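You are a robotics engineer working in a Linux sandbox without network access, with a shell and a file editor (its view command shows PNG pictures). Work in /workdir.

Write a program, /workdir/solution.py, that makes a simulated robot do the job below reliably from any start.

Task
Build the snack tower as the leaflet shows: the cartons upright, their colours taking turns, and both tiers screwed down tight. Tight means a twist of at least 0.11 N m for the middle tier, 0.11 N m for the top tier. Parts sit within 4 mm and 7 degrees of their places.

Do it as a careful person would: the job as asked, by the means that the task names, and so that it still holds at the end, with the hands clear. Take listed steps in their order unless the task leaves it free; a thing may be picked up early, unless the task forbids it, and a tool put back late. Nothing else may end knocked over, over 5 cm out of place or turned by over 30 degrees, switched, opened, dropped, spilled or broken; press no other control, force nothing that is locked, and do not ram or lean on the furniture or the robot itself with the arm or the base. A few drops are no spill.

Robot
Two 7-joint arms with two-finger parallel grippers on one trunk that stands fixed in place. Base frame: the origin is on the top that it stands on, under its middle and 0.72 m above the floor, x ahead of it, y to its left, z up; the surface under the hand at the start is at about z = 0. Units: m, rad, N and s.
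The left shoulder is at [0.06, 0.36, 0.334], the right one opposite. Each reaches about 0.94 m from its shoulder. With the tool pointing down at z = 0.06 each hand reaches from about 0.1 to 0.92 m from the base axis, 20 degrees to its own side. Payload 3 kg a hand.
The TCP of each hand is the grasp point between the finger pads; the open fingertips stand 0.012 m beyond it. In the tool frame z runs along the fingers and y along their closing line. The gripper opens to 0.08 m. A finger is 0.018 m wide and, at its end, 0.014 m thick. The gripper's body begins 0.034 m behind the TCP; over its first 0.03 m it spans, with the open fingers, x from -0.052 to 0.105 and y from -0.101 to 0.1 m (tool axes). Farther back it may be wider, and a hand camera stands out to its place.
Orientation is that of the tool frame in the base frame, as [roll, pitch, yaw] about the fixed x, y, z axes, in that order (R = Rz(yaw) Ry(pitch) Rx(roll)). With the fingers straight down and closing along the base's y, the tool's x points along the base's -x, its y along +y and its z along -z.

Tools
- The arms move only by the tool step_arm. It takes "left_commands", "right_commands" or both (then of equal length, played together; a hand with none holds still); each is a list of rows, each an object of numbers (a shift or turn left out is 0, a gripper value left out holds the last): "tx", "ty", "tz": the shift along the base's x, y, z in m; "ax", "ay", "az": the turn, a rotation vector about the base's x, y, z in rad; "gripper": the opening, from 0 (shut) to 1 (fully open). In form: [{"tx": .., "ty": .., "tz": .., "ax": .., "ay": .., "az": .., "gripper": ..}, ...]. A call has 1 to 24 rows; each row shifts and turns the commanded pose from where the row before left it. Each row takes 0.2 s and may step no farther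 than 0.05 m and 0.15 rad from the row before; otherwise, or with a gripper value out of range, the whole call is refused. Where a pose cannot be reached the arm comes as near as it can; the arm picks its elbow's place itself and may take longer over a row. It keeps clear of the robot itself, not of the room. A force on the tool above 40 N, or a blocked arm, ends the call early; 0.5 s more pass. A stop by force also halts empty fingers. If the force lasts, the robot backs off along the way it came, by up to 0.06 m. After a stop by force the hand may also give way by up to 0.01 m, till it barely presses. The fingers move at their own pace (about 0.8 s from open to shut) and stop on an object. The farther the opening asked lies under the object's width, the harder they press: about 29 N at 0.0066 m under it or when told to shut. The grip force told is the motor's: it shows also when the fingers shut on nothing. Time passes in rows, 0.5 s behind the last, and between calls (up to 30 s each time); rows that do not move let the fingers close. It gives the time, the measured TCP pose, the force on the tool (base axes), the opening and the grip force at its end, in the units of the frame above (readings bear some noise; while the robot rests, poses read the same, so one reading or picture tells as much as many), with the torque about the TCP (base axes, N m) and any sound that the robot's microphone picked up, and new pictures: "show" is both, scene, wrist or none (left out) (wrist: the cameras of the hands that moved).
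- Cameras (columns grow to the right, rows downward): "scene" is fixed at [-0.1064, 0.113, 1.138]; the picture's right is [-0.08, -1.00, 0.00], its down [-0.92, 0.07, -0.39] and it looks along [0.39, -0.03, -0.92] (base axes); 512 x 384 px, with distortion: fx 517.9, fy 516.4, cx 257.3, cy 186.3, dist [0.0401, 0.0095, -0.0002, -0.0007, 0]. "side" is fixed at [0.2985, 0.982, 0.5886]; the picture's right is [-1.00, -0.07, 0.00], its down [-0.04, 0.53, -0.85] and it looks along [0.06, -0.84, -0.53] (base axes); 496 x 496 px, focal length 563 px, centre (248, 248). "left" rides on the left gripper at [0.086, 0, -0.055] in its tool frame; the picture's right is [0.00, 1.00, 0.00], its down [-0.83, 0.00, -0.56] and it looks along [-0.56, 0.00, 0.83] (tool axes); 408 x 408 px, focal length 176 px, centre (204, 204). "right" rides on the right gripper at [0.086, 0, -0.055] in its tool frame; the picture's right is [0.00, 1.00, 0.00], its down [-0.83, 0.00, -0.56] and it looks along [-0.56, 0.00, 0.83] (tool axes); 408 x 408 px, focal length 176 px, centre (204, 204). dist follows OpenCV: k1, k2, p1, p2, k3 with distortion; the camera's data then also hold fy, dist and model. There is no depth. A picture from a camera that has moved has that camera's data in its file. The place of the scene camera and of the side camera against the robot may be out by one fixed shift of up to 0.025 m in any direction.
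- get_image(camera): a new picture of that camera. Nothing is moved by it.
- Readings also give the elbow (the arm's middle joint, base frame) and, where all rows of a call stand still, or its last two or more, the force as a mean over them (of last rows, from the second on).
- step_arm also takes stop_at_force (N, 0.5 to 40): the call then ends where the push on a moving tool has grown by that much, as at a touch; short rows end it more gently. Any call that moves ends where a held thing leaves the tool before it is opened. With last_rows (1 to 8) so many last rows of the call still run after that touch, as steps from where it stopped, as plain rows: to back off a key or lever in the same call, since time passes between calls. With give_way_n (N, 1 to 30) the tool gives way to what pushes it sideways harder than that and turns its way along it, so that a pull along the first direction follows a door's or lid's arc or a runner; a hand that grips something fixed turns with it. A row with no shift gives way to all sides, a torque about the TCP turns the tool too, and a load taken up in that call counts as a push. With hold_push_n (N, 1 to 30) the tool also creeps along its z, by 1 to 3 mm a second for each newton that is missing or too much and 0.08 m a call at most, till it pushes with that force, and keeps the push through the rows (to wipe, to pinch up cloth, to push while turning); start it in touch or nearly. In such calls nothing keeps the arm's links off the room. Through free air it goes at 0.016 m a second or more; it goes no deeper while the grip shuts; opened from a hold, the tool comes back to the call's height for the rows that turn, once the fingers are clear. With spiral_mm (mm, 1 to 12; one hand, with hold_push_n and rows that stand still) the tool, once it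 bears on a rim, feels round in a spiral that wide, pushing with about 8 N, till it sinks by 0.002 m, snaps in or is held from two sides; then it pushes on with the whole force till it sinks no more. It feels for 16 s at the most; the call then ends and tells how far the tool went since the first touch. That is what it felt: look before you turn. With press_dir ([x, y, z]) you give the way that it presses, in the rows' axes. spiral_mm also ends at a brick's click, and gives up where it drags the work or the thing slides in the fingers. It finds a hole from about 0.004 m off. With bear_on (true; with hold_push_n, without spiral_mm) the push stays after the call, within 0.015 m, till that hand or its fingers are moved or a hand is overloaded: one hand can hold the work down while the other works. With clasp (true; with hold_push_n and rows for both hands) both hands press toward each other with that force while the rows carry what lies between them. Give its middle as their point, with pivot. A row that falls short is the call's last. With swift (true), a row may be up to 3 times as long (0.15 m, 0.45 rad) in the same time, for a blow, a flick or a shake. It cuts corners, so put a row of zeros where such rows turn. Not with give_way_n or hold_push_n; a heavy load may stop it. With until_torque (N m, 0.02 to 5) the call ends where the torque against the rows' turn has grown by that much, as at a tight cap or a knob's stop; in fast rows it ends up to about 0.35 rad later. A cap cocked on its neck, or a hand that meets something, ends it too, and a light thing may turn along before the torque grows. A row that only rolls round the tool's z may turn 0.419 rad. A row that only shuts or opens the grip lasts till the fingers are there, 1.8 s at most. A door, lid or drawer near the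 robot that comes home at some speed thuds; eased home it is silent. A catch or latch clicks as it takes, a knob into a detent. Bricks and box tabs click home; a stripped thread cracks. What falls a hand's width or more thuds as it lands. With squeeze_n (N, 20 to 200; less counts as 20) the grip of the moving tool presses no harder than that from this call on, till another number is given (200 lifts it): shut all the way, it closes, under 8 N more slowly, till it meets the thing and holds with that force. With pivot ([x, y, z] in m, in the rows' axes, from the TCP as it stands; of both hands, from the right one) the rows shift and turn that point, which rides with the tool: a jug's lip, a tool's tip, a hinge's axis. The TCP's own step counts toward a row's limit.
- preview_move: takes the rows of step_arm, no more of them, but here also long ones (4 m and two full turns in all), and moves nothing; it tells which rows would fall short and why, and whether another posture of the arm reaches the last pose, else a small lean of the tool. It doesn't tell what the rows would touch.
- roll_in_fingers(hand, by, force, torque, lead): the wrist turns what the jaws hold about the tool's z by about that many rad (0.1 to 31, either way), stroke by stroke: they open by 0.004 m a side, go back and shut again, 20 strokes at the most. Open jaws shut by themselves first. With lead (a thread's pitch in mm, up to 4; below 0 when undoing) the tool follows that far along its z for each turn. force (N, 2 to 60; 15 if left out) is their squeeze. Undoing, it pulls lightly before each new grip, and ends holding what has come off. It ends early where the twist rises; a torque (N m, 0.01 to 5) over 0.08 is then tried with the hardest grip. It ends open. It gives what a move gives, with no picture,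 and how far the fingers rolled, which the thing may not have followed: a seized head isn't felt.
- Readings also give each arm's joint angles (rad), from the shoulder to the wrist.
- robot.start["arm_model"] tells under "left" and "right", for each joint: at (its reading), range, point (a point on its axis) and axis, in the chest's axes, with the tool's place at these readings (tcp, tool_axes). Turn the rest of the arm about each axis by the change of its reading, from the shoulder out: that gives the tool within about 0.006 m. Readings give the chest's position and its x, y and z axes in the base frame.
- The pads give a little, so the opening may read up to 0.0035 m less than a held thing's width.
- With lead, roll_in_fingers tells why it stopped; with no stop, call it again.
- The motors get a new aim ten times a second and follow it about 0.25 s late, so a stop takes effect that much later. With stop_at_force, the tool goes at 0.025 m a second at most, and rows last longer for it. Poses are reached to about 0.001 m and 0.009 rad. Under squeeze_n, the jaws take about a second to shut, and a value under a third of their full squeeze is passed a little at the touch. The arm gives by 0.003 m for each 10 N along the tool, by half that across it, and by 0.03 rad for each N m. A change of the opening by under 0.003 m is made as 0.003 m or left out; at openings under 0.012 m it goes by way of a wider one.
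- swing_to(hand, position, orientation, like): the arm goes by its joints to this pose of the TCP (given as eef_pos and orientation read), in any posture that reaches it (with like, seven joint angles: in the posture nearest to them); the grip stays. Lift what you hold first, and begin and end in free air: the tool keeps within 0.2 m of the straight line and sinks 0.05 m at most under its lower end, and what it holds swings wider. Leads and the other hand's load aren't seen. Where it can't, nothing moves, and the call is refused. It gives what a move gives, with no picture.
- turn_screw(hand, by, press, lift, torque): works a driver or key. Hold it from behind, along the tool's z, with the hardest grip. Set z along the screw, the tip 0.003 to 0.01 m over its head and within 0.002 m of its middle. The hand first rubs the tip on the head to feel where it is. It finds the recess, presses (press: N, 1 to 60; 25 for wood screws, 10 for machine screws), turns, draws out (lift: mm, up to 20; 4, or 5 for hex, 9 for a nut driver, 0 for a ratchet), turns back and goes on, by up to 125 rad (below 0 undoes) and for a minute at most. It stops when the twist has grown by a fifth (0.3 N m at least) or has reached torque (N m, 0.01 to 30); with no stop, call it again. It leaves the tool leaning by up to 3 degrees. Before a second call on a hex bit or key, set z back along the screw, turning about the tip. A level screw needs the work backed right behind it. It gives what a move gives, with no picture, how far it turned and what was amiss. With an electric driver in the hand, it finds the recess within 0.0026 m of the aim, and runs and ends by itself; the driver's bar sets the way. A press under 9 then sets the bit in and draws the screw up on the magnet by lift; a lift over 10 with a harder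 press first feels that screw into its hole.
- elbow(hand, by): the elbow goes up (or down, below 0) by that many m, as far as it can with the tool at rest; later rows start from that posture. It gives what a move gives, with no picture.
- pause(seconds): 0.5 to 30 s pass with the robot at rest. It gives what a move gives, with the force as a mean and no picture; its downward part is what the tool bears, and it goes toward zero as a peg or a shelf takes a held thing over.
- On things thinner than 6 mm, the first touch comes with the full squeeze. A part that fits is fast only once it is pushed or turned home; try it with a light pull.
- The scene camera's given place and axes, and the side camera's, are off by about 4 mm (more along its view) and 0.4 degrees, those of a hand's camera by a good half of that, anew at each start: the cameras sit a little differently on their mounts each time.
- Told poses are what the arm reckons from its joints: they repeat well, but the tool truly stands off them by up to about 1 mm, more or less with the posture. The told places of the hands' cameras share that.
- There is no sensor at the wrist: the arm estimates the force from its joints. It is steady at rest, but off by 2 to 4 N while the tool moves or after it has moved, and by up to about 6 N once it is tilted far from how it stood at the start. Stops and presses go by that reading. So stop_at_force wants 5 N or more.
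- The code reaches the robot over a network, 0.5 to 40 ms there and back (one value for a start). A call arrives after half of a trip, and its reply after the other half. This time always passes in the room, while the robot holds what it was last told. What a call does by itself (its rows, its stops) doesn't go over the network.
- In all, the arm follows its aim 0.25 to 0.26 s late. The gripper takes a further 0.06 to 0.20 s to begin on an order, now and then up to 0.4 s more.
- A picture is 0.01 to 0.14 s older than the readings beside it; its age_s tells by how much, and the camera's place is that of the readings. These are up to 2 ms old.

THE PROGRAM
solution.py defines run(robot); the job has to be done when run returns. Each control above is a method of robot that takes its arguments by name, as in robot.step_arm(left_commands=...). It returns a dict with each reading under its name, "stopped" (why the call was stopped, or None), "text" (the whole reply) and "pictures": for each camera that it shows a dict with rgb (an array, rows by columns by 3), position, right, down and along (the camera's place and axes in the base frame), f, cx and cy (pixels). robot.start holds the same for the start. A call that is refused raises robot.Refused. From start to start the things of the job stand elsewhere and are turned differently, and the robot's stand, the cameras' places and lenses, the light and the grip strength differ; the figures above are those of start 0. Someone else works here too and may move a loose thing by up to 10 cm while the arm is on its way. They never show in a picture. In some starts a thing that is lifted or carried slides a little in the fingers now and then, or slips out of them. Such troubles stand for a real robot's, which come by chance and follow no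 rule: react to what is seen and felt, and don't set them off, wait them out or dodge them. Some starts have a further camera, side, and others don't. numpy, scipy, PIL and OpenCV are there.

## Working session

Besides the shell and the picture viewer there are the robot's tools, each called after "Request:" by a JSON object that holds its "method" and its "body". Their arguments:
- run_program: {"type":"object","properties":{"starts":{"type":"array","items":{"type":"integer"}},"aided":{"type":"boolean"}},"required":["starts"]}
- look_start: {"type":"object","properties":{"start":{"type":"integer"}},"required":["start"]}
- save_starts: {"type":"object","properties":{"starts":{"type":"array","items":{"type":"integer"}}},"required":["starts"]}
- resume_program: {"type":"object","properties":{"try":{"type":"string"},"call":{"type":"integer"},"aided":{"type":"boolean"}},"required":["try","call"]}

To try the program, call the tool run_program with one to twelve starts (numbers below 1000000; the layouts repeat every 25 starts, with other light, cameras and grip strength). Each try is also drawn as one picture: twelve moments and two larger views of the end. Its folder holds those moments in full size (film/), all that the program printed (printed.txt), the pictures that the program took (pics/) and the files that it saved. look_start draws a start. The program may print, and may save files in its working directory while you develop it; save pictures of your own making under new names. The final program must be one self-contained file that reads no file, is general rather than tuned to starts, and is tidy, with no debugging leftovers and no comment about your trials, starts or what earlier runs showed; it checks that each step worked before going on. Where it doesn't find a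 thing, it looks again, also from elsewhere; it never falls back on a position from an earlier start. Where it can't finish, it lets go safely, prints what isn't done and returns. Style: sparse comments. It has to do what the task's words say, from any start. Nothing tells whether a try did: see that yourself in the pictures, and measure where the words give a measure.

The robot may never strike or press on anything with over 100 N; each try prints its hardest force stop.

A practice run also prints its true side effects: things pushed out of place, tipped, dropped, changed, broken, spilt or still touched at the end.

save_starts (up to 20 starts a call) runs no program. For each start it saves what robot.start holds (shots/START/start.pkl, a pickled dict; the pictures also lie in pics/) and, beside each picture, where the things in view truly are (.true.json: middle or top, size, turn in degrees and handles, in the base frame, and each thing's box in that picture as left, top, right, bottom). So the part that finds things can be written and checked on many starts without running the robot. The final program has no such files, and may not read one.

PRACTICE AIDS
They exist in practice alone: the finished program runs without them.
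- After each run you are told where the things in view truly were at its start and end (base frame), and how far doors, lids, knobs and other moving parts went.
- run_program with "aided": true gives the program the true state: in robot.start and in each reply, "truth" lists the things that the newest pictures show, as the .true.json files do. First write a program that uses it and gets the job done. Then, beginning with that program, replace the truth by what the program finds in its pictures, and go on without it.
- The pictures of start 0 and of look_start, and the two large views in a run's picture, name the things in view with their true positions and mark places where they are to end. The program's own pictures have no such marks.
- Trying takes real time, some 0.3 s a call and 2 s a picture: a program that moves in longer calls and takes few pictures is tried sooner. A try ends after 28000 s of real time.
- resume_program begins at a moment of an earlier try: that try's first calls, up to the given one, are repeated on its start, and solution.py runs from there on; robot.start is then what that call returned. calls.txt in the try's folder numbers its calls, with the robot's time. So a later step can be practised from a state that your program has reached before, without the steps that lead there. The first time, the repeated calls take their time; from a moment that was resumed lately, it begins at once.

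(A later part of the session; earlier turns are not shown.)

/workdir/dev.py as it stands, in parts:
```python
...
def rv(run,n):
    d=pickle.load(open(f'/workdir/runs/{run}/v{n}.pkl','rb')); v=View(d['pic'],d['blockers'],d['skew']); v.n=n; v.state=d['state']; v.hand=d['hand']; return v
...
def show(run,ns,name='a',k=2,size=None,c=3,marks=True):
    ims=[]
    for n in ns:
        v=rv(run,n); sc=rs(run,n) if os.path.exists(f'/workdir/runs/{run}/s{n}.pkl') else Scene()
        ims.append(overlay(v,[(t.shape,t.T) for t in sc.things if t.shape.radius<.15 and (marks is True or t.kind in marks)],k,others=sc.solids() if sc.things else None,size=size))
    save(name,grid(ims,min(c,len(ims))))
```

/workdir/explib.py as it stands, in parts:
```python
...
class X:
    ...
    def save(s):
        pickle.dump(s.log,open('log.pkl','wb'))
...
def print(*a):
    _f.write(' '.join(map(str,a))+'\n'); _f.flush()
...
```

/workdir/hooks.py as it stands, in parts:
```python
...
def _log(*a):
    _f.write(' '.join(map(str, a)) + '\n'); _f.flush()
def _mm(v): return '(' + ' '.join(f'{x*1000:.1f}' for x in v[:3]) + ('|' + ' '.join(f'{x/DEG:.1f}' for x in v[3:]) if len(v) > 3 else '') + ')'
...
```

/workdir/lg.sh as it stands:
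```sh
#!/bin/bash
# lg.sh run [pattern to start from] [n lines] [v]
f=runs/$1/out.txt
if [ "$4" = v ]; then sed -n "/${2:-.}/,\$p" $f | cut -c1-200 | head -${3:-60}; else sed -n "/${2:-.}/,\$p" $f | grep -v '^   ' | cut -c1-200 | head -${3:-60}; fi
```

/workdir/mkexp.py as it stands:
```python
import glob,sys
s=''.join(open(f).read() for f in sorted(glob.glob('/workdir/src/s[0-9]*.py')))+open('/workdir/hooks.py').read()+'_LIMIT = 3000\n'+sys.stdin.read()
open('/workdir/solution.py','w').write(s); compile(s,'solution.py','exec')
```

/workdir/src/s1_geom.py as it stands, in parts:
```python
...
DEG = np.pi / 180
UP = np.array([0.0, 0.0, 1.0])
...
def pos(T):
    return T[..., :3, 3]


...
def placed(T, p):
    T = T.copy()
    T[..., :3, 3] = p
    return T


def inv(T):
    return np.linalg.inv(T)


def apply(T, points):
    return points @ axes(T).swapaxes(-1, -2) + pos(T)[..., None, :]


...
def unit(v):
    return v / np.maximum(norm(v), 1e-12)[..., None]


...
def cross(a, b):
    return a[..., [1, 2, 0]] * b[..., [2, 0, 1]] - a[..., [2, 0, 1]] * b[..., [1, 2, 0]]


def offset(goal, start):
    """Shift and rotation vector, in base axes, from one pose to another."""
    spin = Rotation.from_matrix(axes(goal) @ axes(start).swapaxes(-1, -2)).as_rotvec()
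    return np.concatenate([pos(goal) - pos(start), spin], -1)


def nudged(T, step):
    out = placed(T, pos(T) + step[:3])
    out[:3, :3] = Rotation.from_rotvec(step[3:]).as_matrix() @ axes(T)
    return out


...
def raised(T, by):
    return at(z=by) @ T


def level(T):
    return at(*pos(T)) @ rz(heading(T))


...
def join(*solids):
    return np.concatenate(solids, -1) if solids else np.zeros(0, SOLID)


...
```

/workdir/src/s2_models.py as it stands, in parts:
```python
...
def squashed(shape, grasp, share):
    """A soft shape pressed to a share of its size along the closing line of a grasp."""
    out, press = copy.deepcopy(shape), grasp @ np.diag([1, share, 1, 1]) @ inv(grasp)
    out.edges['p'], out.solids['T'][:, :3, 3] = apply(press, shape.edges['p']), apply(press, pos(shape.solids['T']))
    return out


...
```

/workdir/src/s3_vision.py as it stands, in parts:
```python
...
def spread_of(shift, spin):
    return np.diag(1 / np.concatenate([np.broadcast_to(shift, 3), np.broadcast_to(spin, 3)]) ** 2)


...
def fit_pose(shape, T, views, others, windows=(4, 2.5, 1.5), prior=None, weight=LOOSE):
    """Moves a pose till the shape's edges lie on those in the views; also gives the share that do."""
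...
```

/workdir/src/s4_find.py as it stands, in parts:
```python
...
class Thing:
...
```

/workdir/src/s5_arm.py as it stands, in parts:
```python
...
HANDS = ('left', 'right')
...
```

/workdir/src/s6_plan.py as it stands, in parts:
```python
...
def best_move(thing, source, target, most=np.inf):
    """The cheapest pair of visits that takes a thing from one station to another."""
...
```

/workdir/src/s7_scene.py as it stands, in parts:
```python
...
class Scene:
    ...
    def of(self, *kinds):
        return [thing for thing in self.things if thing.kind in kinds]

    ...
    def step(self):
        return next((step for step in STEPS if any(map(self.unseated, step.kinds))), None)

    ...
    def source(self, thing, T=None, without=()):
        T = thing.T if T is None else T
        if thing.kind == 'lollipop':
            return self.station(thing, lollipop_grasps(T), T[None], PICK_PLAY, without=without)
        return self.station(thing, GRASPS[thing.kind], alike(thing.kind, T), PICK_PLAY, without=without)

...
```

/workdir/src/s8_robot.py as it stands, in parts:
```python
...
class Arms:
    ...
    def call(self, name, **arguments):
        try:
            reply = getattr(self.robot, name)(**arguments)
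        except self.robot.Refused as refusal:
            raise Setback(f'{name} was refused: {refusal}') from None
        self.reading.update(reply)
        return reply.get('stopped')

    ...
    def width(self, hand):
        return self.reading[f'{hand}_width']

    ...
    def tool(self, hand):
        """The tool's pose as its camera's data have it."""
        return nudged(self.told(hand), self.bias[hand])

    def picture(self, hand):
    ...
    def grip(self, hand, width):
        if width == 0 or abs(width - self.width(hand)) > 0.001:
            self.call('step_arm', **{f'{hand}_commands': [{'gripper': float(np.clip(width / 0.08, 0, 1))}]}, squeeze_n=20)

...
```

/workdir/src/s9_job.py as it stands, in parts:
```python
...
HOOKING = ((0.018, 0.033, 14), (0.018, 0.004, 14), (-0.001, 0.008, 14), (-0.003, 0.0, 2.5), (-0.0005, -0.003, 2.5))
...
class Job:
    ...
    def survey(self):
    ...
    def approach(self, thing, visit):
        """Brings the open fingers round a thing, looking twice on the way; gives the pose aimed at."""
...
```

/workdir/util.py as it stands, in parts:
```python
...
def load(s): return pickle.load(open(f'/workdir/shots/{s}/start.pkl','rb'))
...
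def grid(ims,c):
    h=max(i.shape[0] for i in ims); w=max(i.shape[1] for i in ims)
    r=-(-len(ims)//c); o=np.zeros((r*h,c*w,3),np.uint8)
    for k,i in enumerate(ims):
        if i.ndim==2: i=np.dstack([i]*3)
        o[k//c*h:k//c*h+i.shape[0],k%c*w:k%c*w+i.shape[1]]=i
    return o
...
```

```bash
cd /workdir; ./lg.sh 012_start14 'MOVE.*hoop' 26 v | tail -22 | sed 's/; base.*//'; ./lg.sh 012_start1 'MOVE.*hoop' 30 v | grep 'hold\|STOP\|SETB' | sed 's/; base.*//';  ./lg.sh 012_start8 'MOVE.*hoop' 36 v | grep 'hold\|STOP\|SETB'| sed 's/; base.*//'; tail -4 runs/m8/out.txt
```

```text
   157 193.4 swin r dq 0.03 e(-0.2 -0.1 0.2) q[-0.1  0.4 -0.   2.4  0.   0.3  1.1] z51.9 w18.2 
  look v56 0.1s hoop q0.82 d(-0.1 0.0 -0.1|0.0 0.0 -0.0) err(0.8 0.6 -0.1) tilt 0.0/0;
   159 196.1 step r n10 by(0.2 0.1 -20.2|0.0 -0.1 0.2) e(0.2 0.1 -0.1|-0.1 0.0 -0.1) F[0.5, 0.1, -0.4] Tz 0.06 z31.6 w18.2 
   160 198.3 step r n1 g0.0 e(0.1 -0.1 -0.3|0.0 0.0 0.2) F[0.5, 0.0, 0.3] Tz 0.11 z31.3 w1.7 
   161 199.4 step r n3 by(0.0 0.0 26.0|0.0 0.0 0.0) e(-0.3 0.1 0.4|0.0 -0.1 0.0) F[1.2, 1.2, 3.2] Tz -0.13 z57.7 w1.7 
   162 200.6 swin r dq 0.01 e(0.3 0.0 0.3) q[-0.1  0.1  0.   2.5 -0.   0.6  1.1] z148.1 w1.7 
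  look v57 1.3s hold q0.72 (0.8 -0.2 1.2|-1.7 -1.4 -1.5) err(1.4 -1.3 -3.5) tilt 2.5/0; DOUBT lollipop[ 0.37 -0.41  0.02]
   164 204.4 swin r dq 0.05 e(-0.1 -0.0 0.1) q[-0.1 -0.2  0.   2.6 -0.   0.9 -0.1] z200.7 w1.7 
  look v58 0.2s hold q0.75 (1.4 -0.1 0.1|-1.6 -1.2 -1.8) err(1.6 0.0 -2.0) tilt 9.0/10;
 PUT seat hoop[ 0.442 -0.487  0.175] lean 9 -> [0.342 0.005 0.099] lean 0 right cost 0.7 w2 tilt 2 [0.0s]
   166 209.8 swin r dq 0.08 e(-0.0 -0.3 -0.3) q[ 0.3 -0.1  0.5  2.4  0.   0.8 -3.4] z238.0 w1.7 
  look v59 0.4s hold q0.69 (1.4 -0.2 0.1|-1.7 -0.9 -1.8) err(1.1 -0.2 -2.8) tilt 2.5/1
   168 211.2 swin r dq 0.01 e(-0.4 -0.1 0.3) q[ 0.1  0.1  0.6  2.5 -0.1  0.6 -3.4] z149.3 w1.7 
  look v60 0.2s hold q0.67 (1.6 -0.1 -0.0|-1.8 -1.2 -1.9) err(0.6 -0.4 -2.2) tilt 0.2/2
   170 213.6 step r n8 by(-22.8 12.4 25.3|-6.4 -12.3 -0.0) e(0.2 -0.4 0.1|0.1 0.1 -0.2) F[0.0, 1.6, 0.6] Tz -0.23 z174.7 w1.7 
   171 215.4 step r n6 by(-0.2 0.4 -29.1|-0.1 -0.1 0.2) e(-0.4 0.7 -0.2|0.1 0.0 0.2) F[-0.1, 0.6, 3.0] Tz -0.09 z145.4 w1.7 
   172 216.9 step r n5 by(17.2 -9.7 4.2|-0.1 -0.0 -0.2) e(0.5 -0.5 -0.9|0.0 -0.1 0.1) F[0.4, 1.1, -0.2] Tz -0.14 z148.7 w1.7 
   173 218.4 step r n5 by(7.3 -3.7 -22.3|5.4 10.3 -0.1) e(-0.3 1.0 0.4|-0.2 0.1 -0.1) F[-0.3, 0.6, 1.4] Tz 0.07 z126.8 w1.7 
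   174 219.1 step r n1 by(-2.0 0.2 -3.4|0.2 -0.1 0.1) e(0.4 -0.5 0.9|-0.1 0.3 -0.0) F[1.3, 0.6, 2.5] Tz 0.03 z124.3 w2.3 
  look v61 1.2s hold q0.58 (1.7 0.9 -3.8|0.3 -3.3 -0.4) err(2.5 0.8 -2.8) tilt 2.3/4;
   176 221.4 step r n3 by(0.2 0.1 24.6|1.2 2.0 0.1) e(-0.7 0.0 -1.3|-0.0 -0.2 -0.2) F[1.6, 2.2, -0.7] Tz -0.17 z147.6 w1.7 
SETBACK it did not go in
  look v76 0.9s hold q0.71 (-0.2 -0.3 2.1|-1.8 -1.9 -1.5) err(1.1 -1.0 -5.0) tilt 2.7/0;
  look v77 0.2s hold q0.68 (0.6 -0.4 1.2|-2.0 -1.6 -2.1) err(1.6 -0.3 -3.9) tilt 0.8/2
  look v78 0.2s hold q0.66 (1.2 -0.6 1.2|-2.4 -1.9 -2.4) err(1.9 -0.7 -4.3) tilt 0.6/2
SETBACK things are not where they were
  look v79 0.2s hold q0.69 (1.2 -0.3 1.1|-2.3 -2.0 -2.1) err(-0.7 1.1 -4.6) tilt 8.5/10; DOUBT teal[ 0.39 -0.12  0.06]
  look v80 0.3s hold q0.79 (2.2 -0.1 -0.2|-1.9 -1.3 -2.3) err(-0.4 -0.7 -2.0) tilt 9.0/10;
  look v81 0.2s hold q0.65 (3.0 -0.0 -0.4|-2.6 -1.4 -2.6) err(-0.1 0.5 -2.2) tilt 0.5/2
  look v82 0.3s hold q0.72 (3.2 -0.1 -0.5|-2.3 -1.4 -2.7) err(-0.5 -0.3 -2.3) tilt 0.2/3
  look v85 1.2s hold q0.70 (-0.6 0.3 2.5|1.0 -1.0 -0.0) err(0.9 0.9 -3.4) tilt 1.7/0;
  look v86 0.3s hold q0.69 (0.2 0.3 1.0|1.4 -1.1 0.4) err(1.1 -0.7 -1.9) tilt 0.7/2
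  look v87 0.3s hold q0.65 (-0.3 0.3 1.1|1.5 -0.9 0.1) err(1.0 -1.3 -2.4) tilt 0.5/1
SETBACK things are not where they were
  look v88 0.2s hold q0.70 (-0.3 0.3 1.0|1.6 -1.3 0.1) err(1.1 0.2 -2.0) tilt 8.7/10;
  look v89 0.3s hold q0.71 (-0.2 0.3 1.6|1.0 -0.7 0.2) err(0.0 0.2 -1.8) tilt 0.6/2
  look v90 0.3s hold q0.63 (-0.4 0.3 1.4|1.2 -0.8 -0.0) err(0.7 0.5 -2.6) tilt 0.4/1
SETBACK things are not where they were
  look v91 0.2s hold q0.71 (0.0 0.3 0.7|1.4 -1.0 0.2) err(0.9 0.3 -1.2) tilt 9.0/10;
  look v92 0.2s hold q0.72 (-0.2 0.4 1.3|1.3 -0.8 0.1) err(1.4 0.0 -2.0) tilt 0.7/2
  look v93 0.3s hold q0.68 (0.1 0.2 0.9|1.3 -1.0 0.3) err(1.1 0.0 -1.7) tilt 0.3/1
  look v13 0.1s
 FOUND [1.7s] side table[ 0.47 -0.47  0.  ] q0.50 lollipop[ 0.31 -0.49  0.01] q0.95 missing {}
MOVE None [1.0s] real 17
END ['base'] real 17 cpu 17
```

```bash
cd /workdir && export OMP_NUM_THREADS=1; ./lg.sh 012_start1 'look v82' 16 v | sed 's/; base.*err.[^)]*)//' | cut -c1-150;  ./lg.sh 012_start8 'look v87' 40 | sed 's/; base.*err.[^)]*)//' | grep 'DOUBT\|v9[4-9]\|SETB\|MOVE' | sed 's/hold.*err/hold err/'; python - <<'E'
from dev import *
ims=[]
for run,n in (('012_start14',60),('012_start14',61),('012_start1',83),('012_start1',84),('012_start8',94),('012_start8',95)):
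    v=rv(run,n); print([(t['centre'],t['tilt'],t['foot_top_z']) for t in v.state['truth'] if 'hoop' in t['name']])
    ims.append(np.uint8(v.rgb.clip(0,255))[:345])
save('a',grid(ims,3))
E
```

```text
  look v82 0.3s hold q0.72 (3.2 -0.1 -0.5|-2.3 -1.4 -2.7) err(-0.5 -0.3 -2.3) tilt 0.2/3 tilt 0.0/0;
   235 317.0 step r n8 by(-15.8 20.2 25.7|-11.4 -8.5 0.0) e(-0.9 -0.3 -0.6|0.2 0.1 -0.1) F[1.5, 0.4, -0.4] Tz -0.15 z173.2 w1.8 
   236 318.9 step r n6 by(0.9 0.3 -28.4|-0.2 -0.1 0.1) e(0.8 0.7 1.3|-0.2 0.0 0.3) F[1.2, 1.9, 0.5] Tz 0.0 z146.1 w1.8 
   237 320.3 step r n4 by(10.6 -15.9 2.7|0.2 -0.0 -0.3) e(-0.1 0.3 -0.4|-0.4 -0.2 -0.3) F[0.2, 1.3, -0.8] Tz -0.01 z148.4 w1.8 
   238 321.8 step r n5 by(5.3 -7.3 -22.8|9.6 7.0 0.3) e(-0.2 -0.2 0.4|0.4 -0.0 -0.0) F[-0.7, 2.8, 3.0] Tz 0.0 z126.0 w1.8 
   239 322.6 step r n1 by(-1.3 2.2 -3.4|-0.4 0.0 0.0) e(0.6 -0.4 0.2|0.2 -0.1 -0.0) F[0.3, 0.4, 3.0] Tz 0.11 z122.8 w2.6 
  look v83 1.0s hold q0.57 (3.7 0.9 -3.6|0.2 -4.3 -1.5) err(2.1 0.5 -3.7) tilt 2.7/5;
   241 324.8 step r n3 by(-0.1 -0.1 25.1|1.8 1.6 0.0) e(-0.5 0.4 -0.7|-0.2 0.2 0.1) F[0.4, 0.4, -1.1] Tz 0.02 z147.2 w1.8 
SETBACK it did not go in
 PUT aside hoop[ 0.332 -0.095  0.104] lean 3 -> [ 0.44  -0.492  0.008] lean 0 right cost 1.4 w2 tilt 4 [0.1s]
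   242 328.4 swin r dq 0.01 e(-0.6 -0.3 0.4) q[ 0.3 -0.4 -0.   2.3 -0.   1.2 -1.3] z384.5 w1.8 
   243 331.8 swin r dq 0.06 e(-0.6 -0.1 0.2) q[-0.1  0.1 -0.1  2.5  0.1  0.6  0.7] z143.4 w1.8 
  look v84 1.1s hold q0.61 (3.5 -0.4 2.6|-2.1 -3.2 -3.4) err(0.1 -1.0 -5.9) tilt 3.3/3; DOUBT lollipop[ 0.32 -0.52  0.02]
SETBACK things are not where they were
   245 335.1 swin r dq 0.01 e(-0.6 -0.2 -0.4) q[-0.4 -0.2 -0.   2.7 -0.1  0.9 -0.4] z200.3 w1.8 
  look v85 0.2s hold q0.66 (4.4 -0.6 1.0|-3.0 -3.7 -4.0) err(-0.9 0.4 -5.7) tilt 7.2/9;
  look v87 0.3s hold err(1.0 -1.3 -2.4) tilt 0.5/1 tilt 0.0/0; DOUBT red[0.4  0.03 0.06]
SETBACK things are not where they were
  look v90 0.3s hold err(0.7 0.5 -2.6) tilt 0.4/1 tilt 0.0/0; DOUBT teal[ 0.3  -0.04  0.06]
SETBACK things are not where they were
  look v94 1.2s hold err(-0.2 0.6 -1.9) tilt 2.3/5;
SETBACK it did not go in
  look v95 1.2s hold err(2.1 -1.1 -2.9) tilt 2.8/3; DOUBT pink[0.46 0.35 0.04]
SETBACK things are not where they were
  look v96 0.2s hold err(-0.0 -0.1 -2.4) tilt 8.1/9;
  look v97 0.3s hold err(-0.1 -1.4 -3.2) tilt 0.4/2 tilt 0.0/0;
  look v98 0.2s hold err(0.6 -0.9 -2.0) tilt 1.1/2 tilt 0.0/0;
  look v99 1.0s hold err(1.2 0.4 -6.4) tilt 4.7/4;
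MOVE None [1.3s] real 1069
[([0.345, 0.011, 0.139], 2, [0.125, 0.154])]
[([0.345, 0.011, 0.118], 4, [0.101, 0.135])]
[([0.336, -0.091, 0.118], 5, [0.1, 0.135])]
[([0.437, -0.487, 0.13], 3, [0.113, 0.147])]
[([0.358, 0.0, 0.118], 5, [0.097, 0.138])]
[([0.366, 0.252, 0.128], 3, [0.112, 0.145])]
```

View /workdir/v/a.png

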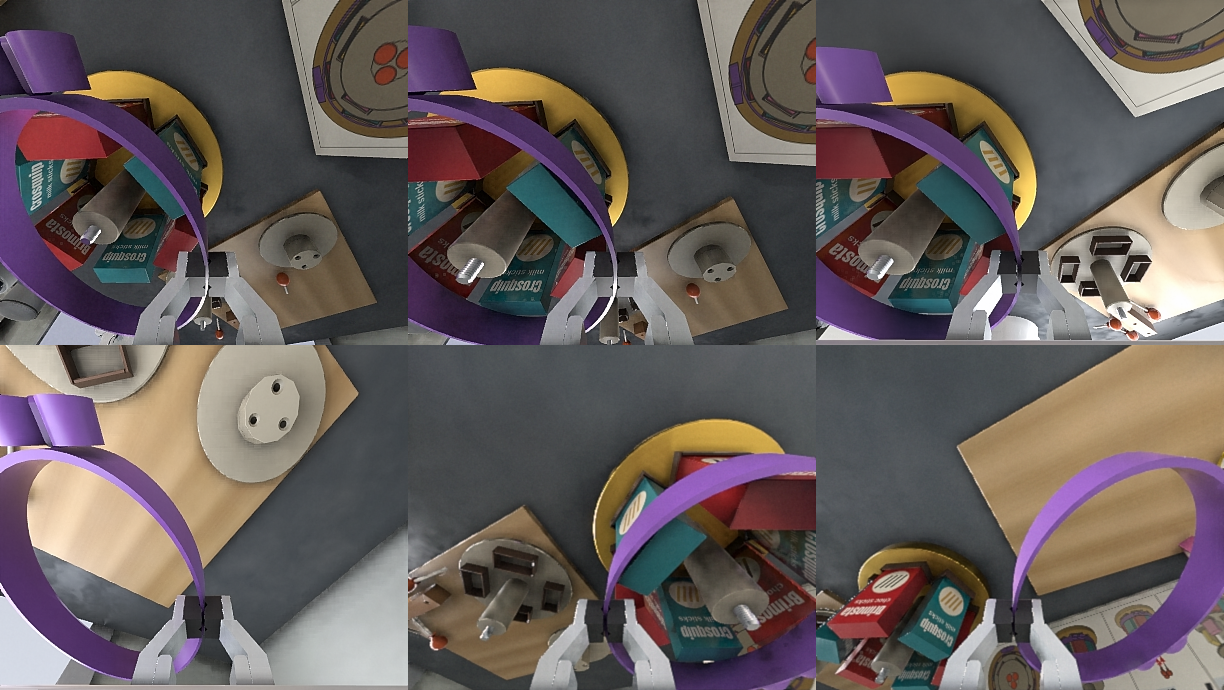

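```bash
cd /workdir && export OMP_NUM_THREADS=1; cat >> hooks.py <<'E'
def _restore(robot, run, tag):
    j = Job(robot); d = _pickle.load(open(f'/workdir/runs/{run}/{tag}.pkl', 'rb'))
    for t in d['things']:
        th = Thing(t['kind'], t['T']); th.__dict__.update({k: v for k, v in t.items() if k != 'held'}); th.views = []; j.scene.things.append(th)
        if t['held']: j.held = th
    j.arms.skew, j.hold, j.settled_hold, j.grasp, j.hand = d['skew'], d['hold'], d['hold'], d['grasp'], d['hand']
    for h in HANDS: j.arms.picture(h)
    return j
def _tr(j, name): return [(t['centre'], t.get('tilt'), t.get('yaw'), t.get('foot_top_z')) for t in j.arms.reading['truth'] if name in t['name']]
E
python mkexp.py <<'E'
def _run(robot):
    j=_restore(robot,'012_start14','s60'); a=j.arms; h='right'
    j.hold=inv(j.grasp['T']); goal=level(a.tool(h)@j.hold); goal=placed(goal,pos(j.scene.of('base')[0].T)+(0,0,.099))
    far = unit(pos(goal - goal @ inv(j.hold)) * (1, 1, 0))
    for shift, rise, dip in HOOKING+((0,-.006,2.5),):
        T = nudged(goal, np.r_[shift * far + rise * UP, dip * DEG * cross(UP, far)])
        a.step({h: T@ inv(j.hold)}, 0.005, 0.05, stop_at_force=8); a.picture(h)
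        _log(apply(T,np.array([[0,-.0066,.011]])),dip,_tr(j,'hoop'),[t[1] for t in _tr(j,'biscuit')])
    a.grip(h,.011); a.picture(h); _log(_tr(j,'hoop'))
E
```

```text
(no output)
```

Request:
{"method": "resume_program", "body": {"try": "012_start14", "call": 169, "aided": true}}

```text
start 14: the program ran to its end; ended at 223 s after 16 calls; force stops 0; side effects: none; picture: runs/013_start14/film.png
truly, at the start (base frame, m): gold tower base middle [0.341, 0.005, 0.062], turned -87.0 degrees; red biscuit carton middle [0.45, 0.439, 0.052], turned 102.0 degrees; teal biscuit carton middle [0.261, 0.371, 0.052], turned 87.0 degrees; red biscuit carton middle [0.505, 0.147, 0.047], turned 164.0 degrees; teal biscuit carton middle [0.248, 0.237, 0.052], turned -174.0 degrees; red biscuit carton middle [0.445, 0.371, 0.052], turned -120.0 degrees; teal biscuit carton middle [0.367, 0.406, 0.052], turned -5.0 degrees; pink sweet carton middle [0.402, 0.284, 0.036], turned 65.0 degrees; yellow sweet carton middle [0.264, 0.313, 0.036], turned 133.0 degrees; pink sweet carton middle [0.268, 0.44, 0.036], turned 99.0 degrees; yellow sweet carton middle [0.317, 0.181, 0.036], turned 46.0 degrees; purple ribbon hoop middle [0.467, -0.425, 0.019], turned -155.0 degrees; orange lollipop middle [0.237, -0.414, 0.007], turned -62.0 degrees; orange lollipop middle [0.431, -0.293, 0.015], turned 175.0 degrees; orange lollipop middle [0.354, -0.429, 0.015], turned -37.0 degrees; middle tier middle [0.296, -0.23, 0.047], turned 30.0 degrees
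truly, at the end (base frame, m): gold tower base middle [0.341, 0.005, 0.062], turned -87.0 degrees; red biscuit carton middle [0.369, 0.06, 0.064], turned -27.0 degrees; teal biscuit carton middle [0.315, -0.048, 0.064], turned -27.0 degrees; red biscuit carton middle [0.375, -0.046, 0.064], turned 32.0 degrees; teal biscuit carton middle [0.308, 0.057, 0.064], turned 33.0 degrees; red biscuit carton middle [0.281, 0.002, 0.064], turned -87.0 degrees; teal biscuit carton middle [0.403, 0.008, 0.064], turned 93.0 degrees; pink sweet carton middle [0.402, 0.284, 0.036], turned 65.0 degrees; yellow sweet carton middle [0.264, 0.313, 0.036], turned 133.0 degrees; pink sweet carton middle [0.268, 0.44, 0.036], turned 99.0 degrees; yellow sweet carton middle [0.317, 0.181, 0.036], turned 46.0 degrees; purple ribbon hoop middle [0.364, 0.008, 0.097], turned 148.0 degrees; orange lollipop middle [0.237, -0.414, 0.007], turned -62.0 degrees; orange lollipop middle [0.431, -0.293, 0.015], turned 175.0 degrees; orange lollipop middle [0.354, -0.429, 0.015], turned -37.0 degrees; middle tier middle [0.296, -0.23, 0.047], turned 30.0 degrees
```

```bash
cd /workdir && ls -d runs/013*; cut -c1-200 runs/013*/out.txt
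```

```text
runs/013_start14
   3 215.4 step r n8 by(-23.6 11.2 24.6|-8.2 -13.2 -0.1) e(0.1 -0.5 -0.3|0.3 0.3 -0.1) F[-0.2, 1.0, 1.4] Tz -0.22 z174.0 w1.7 
[[0.3278 0.0207 0.1425]] 14 [([0.326, 0.02, 0.142], 14, 153.0, [0.111, 0.173])] [0, 0, 0, 0, 0, 0]
   5 217.2 step r n6 by(-0.3 0.7 -28.9|-0.4 -0.2 -0.0) e(0.3 -0.3 0.5|0.2 0.1 -0.0) F[0.9, 1.5, 1.8] Tz -0.11 z145.6 w1.7 
[[0.3278 0.0207 0.1135]] 14 [([0.325, 0.021, 0.119], 11, 153.0, [0.092, 0.146])] [0, 0, 0, 0, 0, 0]
   7 218.6 step r n4 by(16.5 -9.2 3.2|-0.2 -0.1 0.1) e(-0.6 0.4 -0.0|-0.3 -0.4 0.1) F[-0.8, 0.8, 0.4] Tz -0.15 z148.8 w1.7 
[[0.3445 0.0115 0.1175]] 14 [([0.342, 0.011, 0.119], 13, 153.0, [0.09, 0.148])] [0, 0, 0, 0, 0, 0]
   9 220.1 step r n5 by(8.1 -4.4 -23.0|5.9 10.3 0.0) e(0.2 0.5 0.6|0.1 0.3 0.1) F[-0.4, 1.0, 2.3] Tz 0.04 z126.4 w1.9 
[[0.3481 0.0095 0.1099]] 2.5 [([0.346, 0.01, 0.118], 3, 153.0, [0.102, 0.133])] [0, 0, 0, 0, 0, 0]
   11 220.9 step r n1 by(-2.1 1.0 -3.4|-0.1 -0.3 -0.2) e(0.9 -1.1 0.2|-0.1 -0.1 -0.3) F[1.7, 0.8, 2.4] Tz 0.06 z123.2 w2.5 
[[0.3459 0.0107 0.1069]] 2.5 [([0.345, 0.01, 0.117], 5, 153.0, [0.1, 0.135])] [0, 1, 0, 0, 0, 0]
   13 221.7 step r n1 by(-1.4 0.9 -3.5|0.0 0.1 0.3) e(0.5 0.7 1.1|-0.0 0.1 -0.1) F[1.7, 0.4, 4.9] Tz -0.01 z120.8 w2.7 
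[[0.3455 0.011  0.1039]] 2.5 [([0.344, 0.011, 0.117], 6, 153.0, [0.097, 0.136])] [1, 1, 0, 0, 0, 0]
   15 223.4 step r n1 g11.0 e(0.5 -0.4 0.5|0.2 0.5 -0.0) F[0.7, 1.1, 0.4] Tz -0.04 z121.3 w11.4 
[([0.364, 0.008, 0.097], 37, 148.0, [0.029, 0.164])]
END ['base', 'teal', 'teal', 'teal', 'red', 'red', 'red'] real 486 cpu 1
```

```bash
cd /workdir && export OMP_NUM_THREADS=1; python - <<'E'
from dev import *
ims=[np.uint8(rv('013_start14',n).rgb.clip(0,255))[20:345,:270] for n in (3,4,5,6,8,9)]
save('a',grid(ims,3),1.6)
E
```

```text
(no output)
```

View /workdir/v/a.png

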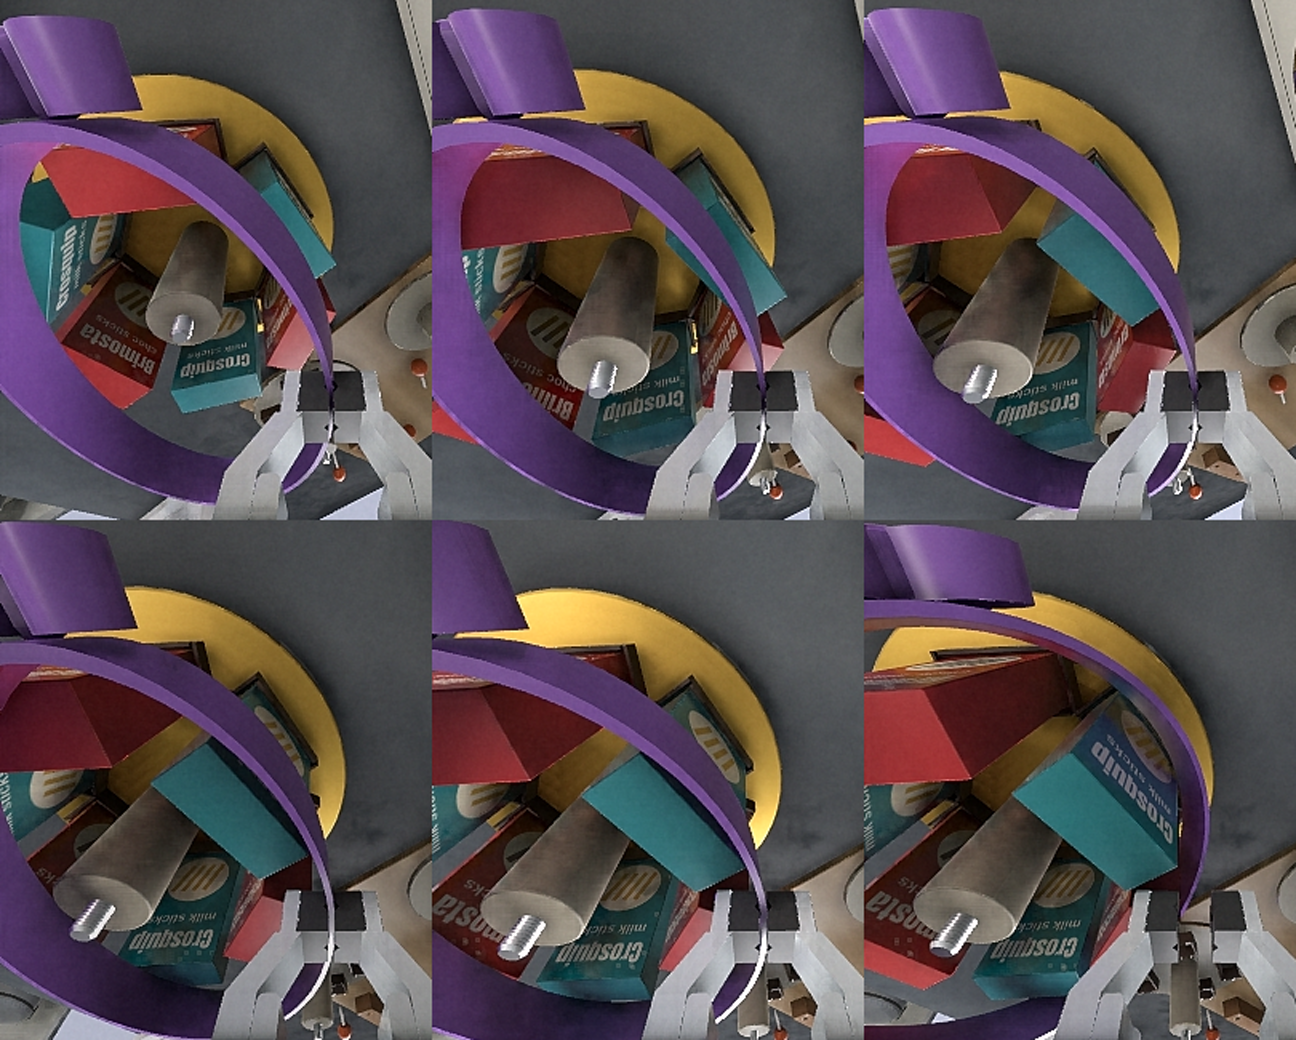

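```bash
cd /workdir && export OMP_NUM_THREADS=1; python mkexp.py <<'E'
def _run(robot):
    j=Job(robot); j.survey(); a=j.arms; t=j.scene.of('hoop')[0]; src=j.scene.source(t); m=best_move(t,src,src)
    T=j.approach(t,m.start); h=j.hand; G=m.start.grasp['T']
    for g,sq in ((2.6,20),(2.0,20),(1.4,20),(0.8,20),(0.2,20),(1.4,200),(0.5,200),(0,20)):
        a.call('step_arm',**{h+'_commands':[{'gripper':g/80},{},{}]},squeeze_n=sq); w0=a.width(h)
        a.step({h:raised(T,.04)},.02); v=a.picture(h)[1]
        r=max([fit_pose(squashed(t.shape,G,k),v.tool@inv(G),[v],join(),(4,2.5,1.5),None,spread_of(.002,.02))[::-1]+(k,) for k in np.linspace(.68,1,17)],key=lambda r:r[0])
        _log('GRIP',g,sq,w0,a.width(h),a.reading[h+'_gripper_force'],'q %.2f k %.2f'%(r[0],r[2]),_mm(offset(r[1],v.tool@inv(G))),_tr(j,'hoop'))
        a.step({h:raised(T,.001)},.006,stop_at_force=8); a.grip(h,.018); a.step({h:T},.006)
E
```

```text
(no output)
```

Request:
{"method": "run_program", "body": {"starts": [14,8], "aided": true}}

```text
start 14: the program ran to its end; ended at 92 s after 75 calls; force stops 0; side effects: none; picture: runs/014_start14/film.png
truly, at the start (base frame, m): gold tower base middle [0.341, 0.005, 0.062], turned -87.0 degrees; red biscuit carton middle [0.45, 0.439, 0.052], turned 102.0 degrees; teal biscuit carton middle [0.261, 0.371, 0.052], turned 87.0 degrees; red biscuit carton middle [0.505, 0.147, 0.047], turned 164.0 degrees; teal biscuit carton middle [0.248, 0.237, 0.052], turned -174.0 degrees; red biscuit carton middle [0.445, 0.371, 0.052], turned -120.0 degrees; teal biscuit carton middle [0.367, 0.406, 0.052], turned -5.0 degrees; pink sweet carton middle [0.402, 0.284, 0.036], turned 65.0 degrees; yellow sweet carton middle [0.264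, 0.313, 0.036], turned 133.0 degrees; pink sweet carton middle [0.268, 0.44, 0.036], turned 99.0 degrees; yellow sweet carton middle [0.317, 0.181, 0.036], turned 46.0 degrees; purple ribbon hoop middle [0.467, -0.425, 0.019], turned -155.0 degrees; orange lollipop middle [0.237, -0.414, 0.007], turned -62.0 degrees; orange lollipop middle [0.431, -0.293, 0.015], turned 175.0 degrees; orange lollipop middle [0.354, -0.429, 0.015], turned -37.0 degrees; middle tier middle [0.296, -0.23, 0.047], turned 30.0 degrees
truly, at the end (base frame, m): gold tower base middle [0.341, 0.005, 0.062], turned -87.0 degrees; red biscuit carton middle [0.45, 0.439, 0.052], turned 102.0 degrees; teal biscuit carton middle [0.261, 0.371, 0.052], turned 87.0 degrees; red biscuit carton middle [0.505, 0.147, 0.047], turned 164.0 degrees; teal biscuit carton middle [0.248, 0.237, 0.052], turned -174.0 degrees; red biscuit carton middle [0.445, 0.371, 0.052], turned -120.0 degrees; teal biscuit carton middle [0.367, 0.406, 0.052], turned -5.0 degrees; pink sweet carton middle [0.402, 0.284, 0.036], turned 65.0 degrees; yellow sweet carton middle [0.264, 0.313, 0.036], turned 133.0 degrees; pink sweet carton middle [0.268, 0.44, 0.036], turned 99.0 degrees; yellow sweet carton middle [0.317, 0.181, 0.036], turned 46.0 degrees; purple ribbon hoop middle [0.467, -0.425, 0.019], turned -155.0 degrees; orange lollipop middle [0.237, -0.414, 0.007], turned -62.0 degrees; orange lollipop middle [0.431, -0.293, 0.015], turned 175.0 degrees; orange lollipop middle [0.354, -0.429, 0.015], turned -37.0 degrees; middle tier middle [0.296, -0.23, 0.047], turned 30.0 degrees

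start 8: the program ran to its end; ended at 136 s after 92 calls; force stops 0; side effects: none; picture: runs/014_start8/film.png
truly, at the start (base frame, m): gold tower base middle [0.353, -0.004, 0.062], turned 4.0 degrees; red biscuit carton middle [0.448, 0.304, 0.052], turned 22.0 degrees; teal biscuit carton middle [0.241, 0.323, 0.052], turned 75.0 degrees; red biscuit carton middle [0.417, 0.226, 0.052], turned 2.0 degrees; teal biscuit carton middle [0.334, 0.289, 0.052], turned 151.0 degrees; red biscuit carton middle [0.284, 0.235, 0.052], turned 64.0 degrees; teal biscuit carton middle [0.357, 0.333, 0.052], turned -2.0 degrees; pink sweet carton middle [0.458, 0.353, 0.036], turned 17.0 degrees; yellow sweet carton middle [0.422, 0.474, 0.009], turned 169.0 degrees; pink sweet carton middle [0.251, 0.411, 0.036], turned 85.0 degrees; yellow sweet carton middle [0.363, 0.393, 0.036], turned 149.0 degrees; purple ribbon hoop middle [0.479, -0.399, 0.019], turned 176.0 degrees; orange lollipop middle [0.276, -0.327, 0.015], turned -6.0 degrees; orange lollipop middle [0.359, -0.432, 0.015], turned 83.0 degrees; orange lollipop middle [0.327, -0.479, 0.01], turned -62.0 degrees; middle tier middle [0.34, -0.223, 0.047], turned -88.0 degrees
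truly, at the end (base frame, m): gold tower base middle [0.353, -0.004, 0.062], turned 4.0 degrees; red biscuit carton middle [0.448, 0.304, 0.052], turned 22.0 degrees; teal biscuit carton middle [0.241, 0.323, 0.052], turned 75.0 degrees; red biscuit carton middle [0.417, 0.226, 0.052], turned 2.0 degrees; teal biscuit carton middle [0.334, 0.289, 0.052], turned 151.0 degrees; red biscuit carton middle [0.284, 0.235, 0.052], turned 64.0 degrees; teal biscuit carton middle [0.357, 0.333, 0.052], turned -2.0 degrees; pink sweet carton middle [0.458, 0.353, 0.036], turned 17.0 degrees; yellow sweet carton middle [0.422, 0.474, 0.009], turned 169.0 degrees; pink sweet carton middle [0.251, 0.411, 0.036], turned 85.0 degrees; yellow sweet carton middle [0.363, 0.393, 0.036], turned 149.0 degrees; purple ribbon hoop middle [0.478, -0.398, 0.019], turned 178.0 degrees; orange lollipop middle [0.276, -0.327, 0.015], turned -6.0 degrees; orange lollipop middle [0.359, -0.432, 0.015], turned 83.0 degrees; orange lollipop middle [0.326, -0.478, 0.01], turned -62.0 degrees; middle tier middle [0.34, -0.223, 0.047], turned -88.0 degrees
```

```bash
cd /workdir && grep -h "GRIP\|CRASH" runs/014*/out.txt | cut -c1-170
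```

```text
GRIP 2.6 20 0.0017 0.0015 41.6 q 0.76 k 0.72 (0.9 -0.7 -0.9|-0.0 -1.6 0.0) [([0.467, -0.425, 0.061], 0, -154.0, [0.049, 0.072])]
GRIP 2.0 20 0.0015 0.0015 41.9 q 0.78 k 0.70 (0.2 -0.3 -0.3|0.5 -0.0 -0.0) [([0.467, -0.425, 0.058], 0, -154.0, [0.047, 0.07])]
GRIP 1.4 20 0.0017 0.0017 18.2 q 0.67 k 0.68 (0.9 -0.3 -2.7|0.4 -1.9 0.3) [([0.467, -0.426, 0.06], 0, -154.0, [0.048, 0.071])]
GRIP 0.8 20 0.0019 0.0017 17.1 q 0.61 k 0.68 (1.3 -0.4 -3.0|0.3 -2.4 0.1) [([0.467, -0.425, 0.059], 0, -154.0, [0.048, 0.071])]
GRIP 0.2 20 0.0017 0.0017 19.0 q 0.53 k 0.68 (1.2 -0.3 -3.0|-0.3 -2.6 -0.1) [([0.467, -0.425, 0.06], 1, -154.0, [0.047, 0.072])]
GRIP 1.4 200 0.0015 0.0015 41.9 q 0.74 k 0.70 (0.6 -0.6 -1.1|0.0 -1.0 -0.4) [([0.467, -0.425, 0.059], 0, -154.0, [0.047, 0.07])]
GRIP 0.5 200 0.0015 0.0015 42.5 q 0.77 k 0.70 (0.5 -0.4 -0.6|0.1 -0.9 -0.2) [([0.467, -0.426, 0.059], 0, -154.0, [0.048, 0.071])]
GRIP 0 20 0.0021 0.0017 17.5 q 0.47 k 0.68 (0.5 0.2 -2.7|0.4 -1.6 0.2) [([0.468, -0.425, 0.059], 0, -155.0, [0.048, 0.07])]
GRIP 2.6 20 0.0024 0.0018 25.0 q 0.77 k 0.68 (0.8 0.4 0.4|0.7 -0.1 -0.8) [([0.479, -0.399, 0.059], 0, 176.0, [0.047, 0.07])]
GRIP 2.0 20 0.0033 0.003 2.9 q 0.81 k 0.92 (-0.1 -0.5 -1.3|-1.0 0.1 -0.2) [([0.479, -0.399, 0.059], 0, 177.0, [0.048, 0.071])]
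GRIP 1.4 20 0.0024 0.0015 24.9 q 0.76 k 0.68 (0.7 -0.3 -2.3|-1.5 -0.0 0.1) [([0.479, -0.399, 0.059], 0, 176.0, [0.048, 0.071])]
GRIP 0.8 20 0.0024 0.0018 25.0 q 0.74 k 0.68 (0.8 -0.0 -2.2|-1.2 0.2 0.0) [([0.479, -0.399, 0.059], 1, 177.0, [0.046, 0.071])]
GRIP 0.2 20 0.0024 0.0018 21.0 q 0.78 k 0.70 (0.3 -0.2 -2.4|-1.1 -0.2 0.2) [([0.479, -0.398, 0.058], 0, 178.0, [0.047, 0.07])]
GRIP 1.4 200 0.0024 0.0015 25.6 q 0.74 k 0.68 (0.9 -0.4 -2.0|-1.7 -0.3 0.4) [([0.479, -0.399, 0.06], 0, 177.0, [0.048, 0.071])]
GRIP 0.5 200 0.0024 0.0018 25.1 q 0.58 k 0.68 (-0.0 -0.4 -3.0|-1.1 -0.1 -0.4) [([0.478, -0.398, 0.058], 0, 178.0, [0.047, 0.07])]
GRIP 0 20 0.0024 0.0018 25.0 q 0.79 k 0.68 (0.3 0.1 -0.2|0.5 -0.4 0.2) [([0.479, -0.399, 0.058], 0, 178.0, [0.047, 0.069])]
```

```bash
cd /workdir && export OMP_NUM_THREADS=1
python mkexp.py <<'E'
def _run(robot):
    j=Job(robot); j.survey(); a=j.arms; t=j.scene.of('hoop')[0]; src=j.scene.source(t); m=best_move(t,src,src)
    T=j.approach(t,m.start); h=j.hand; G=m.start.grasp['T']
    def g(w,n=0,sq=200): a.call('step_arm',**{h+'_commands':[{'gripper':w/80}]+[{}]*n},squeeze_n=sq)
    for o,w in [(o,0) for o in (8,10,12,14,16,18,20,22,24,26,30,40,50)]+[(o,w) for o in (18,9) for w in (2,2.4,2.8,3.2,3.6,4,4.5)]:
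        g(o); o1=a.width(h); g(w); w0=a.width(h); a.call('pause',seconds=1); v=a.picture(h)[1]
        r=max([fit_pose(squashed(t.shape,G,k),v.tool@inv(G),[v],join(),(4,2.5,1.5),None,spread_of(.0007,.012))[::-1]+(k,) for k in np.linspace(.68,1,17)],key=lambda r:r[0])
        _log('GRIP',o,w,'|',*['%.1f'%(x*1000) for x in (o1,w0,a.width(h))],a.reading[h+'_gripper_force'],'q %.2f k %.2f'%(r[0],r[2]))
    g(18)
E
```

```text
(no output)
```

Request:
{"method": "run_program", "body": {"starts": [14,8], "aided": true}}

```text
start 14: the program ran to its end; ended at 145 s after 136 calls; force stops 0; side effects: none; picture: runs/015_start14/film.png
truly, at the start (base frame, m): gold tower base middle [0.341, 0.005, 0.062], turned -87.0 degrees; red biscuit carton middle [0.45, 0.439, 0.052], turned 102.0 degrees; teal biscuit carton middle [0.261, 0.371, 0.052], turned 87.0 degrees; red biscuit carton middle [0.505, 0.147, 0.047], turned 164.0 degrees; teal biscuit carton middle [0.248, 0.237, 0.052], turned -174.0 degrees; red biscuit carton middle [0.445, 0.371, 0.052], turned -120.0 degrees; teal biscuit carton middle [0.367, 0.406, 0.052], turned -5.0 degrees; pink sweet carton middle [0.402, 0.284, 0.036], turned 65.0 degrees; yellow sweet carton middle [0.264, 0.313, 0.036], turned 133.0 degrees; pink sweet carton middle [0.268, 0.44, 0.036], turned 99.0 degrees; yellow sweet carton middle [0.317, 0.181, 0.036], turned 46.0 degrees; purple ribbon hoop middle [0.467, -0.425, 0.019], turned -155.0 degrees; orange lollipop middle [0.237, -0.414, 0.007], turned -62.0 degrees; orange lollipop middle [0.431, -0.293, 0.015], turned 175.0 degrees; orange lollipop middle [0.354, -0.429, 0.015], turned -37.0 degrees; middle tier middle [0.296, -0.23, 0.047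], turned 30.0 degrees
truly, at the end (base frame, m): gold tower base middle [0.341, 0.005, 0.062], turned -87.0 degrees; red biscuit carton middle [0.45, 0.439, 0.052], turned 102.0 degrees; teal biscuit carton middle [0.261, 0.371, 0.052], turned 87.0 degrees; red biscuit carton middle [0.505, 0.147, 0.047], turned 164.0 degrees; teal biscuit carton middle [0.248, 0.237, 0.052], turned -174.0 degrees; red biscuit carton middle [0.445, 0.371, 0.052], turned -120.0 degrees; teal biscuit carton middle [0.367, 0.406, 0.052], turned -5.0 degrees; pink sweet carton middle [0.402, 0.284, 0.036], turned 65.0 degrees; yellow sweet carton middle [0.264, 0.313, 0.036], turned 133.0 degrees; pink sweet carton middle [0.268, 0.44, 0.036], turned 99.0 degrees; yellow sweet carton middle [0.317, 0.181, 0.036], turned 46.0 degrees; purple ribbon hoop middle [0.467, -0.424, 0.019], turned -155.0 degrees; orange lollipop middle [0.237, -0.414, 0.007], turned -62.0 degrees; orange lollipop middle [0.431, -0.293, 0.015], turned 175.0 degrees; orange lollipop middle [0.354, -0.429, 0.015], turned -37.0 degrees; middle tier middle [0.296, -0.23, 0.047], turned 30.0 degrees

start 8: the program ran to its end; ended at 187 s after 153 calls; force stops 0; side effects: none; picture: runs/015_start8/film.png
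truly, at the start (base frame, m): gold tower base middle [0.353, -0.004, 0.062], turned 4.0 degrees; red biscuit carton middle [0.448, 0.304, 0.052], turned 22.0 degrees; teal biscuit carton middle [0.241, 0.323, 0.052], turned 75.0 degrees; red biscuit carton middle [0.417, 0.226, 0.052], turned 2.0 degrees; teal biscuit carton middle [0.334, 0.289, 0.052], turned 151.0 degrees; red biscuit carton middle [0.284, 0.235, 0.052], turned 64.0 degrees; teal biscuit carton middle [0.357, 0.333, 0.052], turned -2.0 degrees; pink sweet carton middle [0.458, 0.353, 0.036], turned 17.0 degrees; yellow sweet carton middle [0.422, 0.474, 0.009], turned 169.0 degrees; pink sweet carton middle [0.251, 0.411, 0.036], turned 85.0 degrees; yellow sweet carton middle [0.363, 0.393, 0.036], turned 149.0 degrees; purple ribbon hoop middle [0.479, -0.399, 0.019], turned 176.0 degrees; orange lollipop middle [0.276, -0.327, 0.015], turned -6.0 degrees; orange lollipop middle [0.359, -0.432, 0.015], turned 83.0 degrees; orange lollipop middle [0.327, -0.479, 0.01], turned -62.0 degrees; middle tier middle [0.34, -0.223, 0.047], turned -88.0 degrees
truly, at the end (base frame, m): gold tower base middle [0.353, -0.004, 0.062], turned 4.0 degrees; red biscuit carton middle [0.448, 0.304, 0.052], turned 22.0 degrees; teal biscuit carton middle [0.241, 0.323, 0.052], turned 75.0 degrees; red biscuit carton middle [0.417, 0.226, 0.052], turned 2.0 degrees; teal biscuit carton middle [0.334, 0.289, 0.052], turned 151.0 degrees; red biscuit carton middle [0.284, 0.235, 0.052], turned 64.0 degrees; teal biscuit carton middle [0.357, 0.333, 0.052], turned -2.0 degrees; pink sweet carton middle [0.458, 0.353, 0.036], turned 17.0 degrees; yellow sweet carton middle [0.422, 0.474, 0.009], turned 169.0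 degrees; pink sweet carton middle [0.251, 0.411, 0.036], turned 85.0 degrees; yellow sweet carton middle [0.363, 0.393, 0.036], turned 149.0 degrees; purple ribbon hoop middle [0.478, -0.399, 0.019], turned 176.0 degrees; orange lollipop middle [0.276, -0.327, 0.015], turned -6.0 degrees; orange lollipop middle [0.359, -0.432, 0.015], turned 83.0 degrees; orange lollipop middle [0.326, -0.478, 0.01], turned -62.0 degrees; middle tier middle [0.34, -0.223, 0.047], turned -88.0 degrees
```

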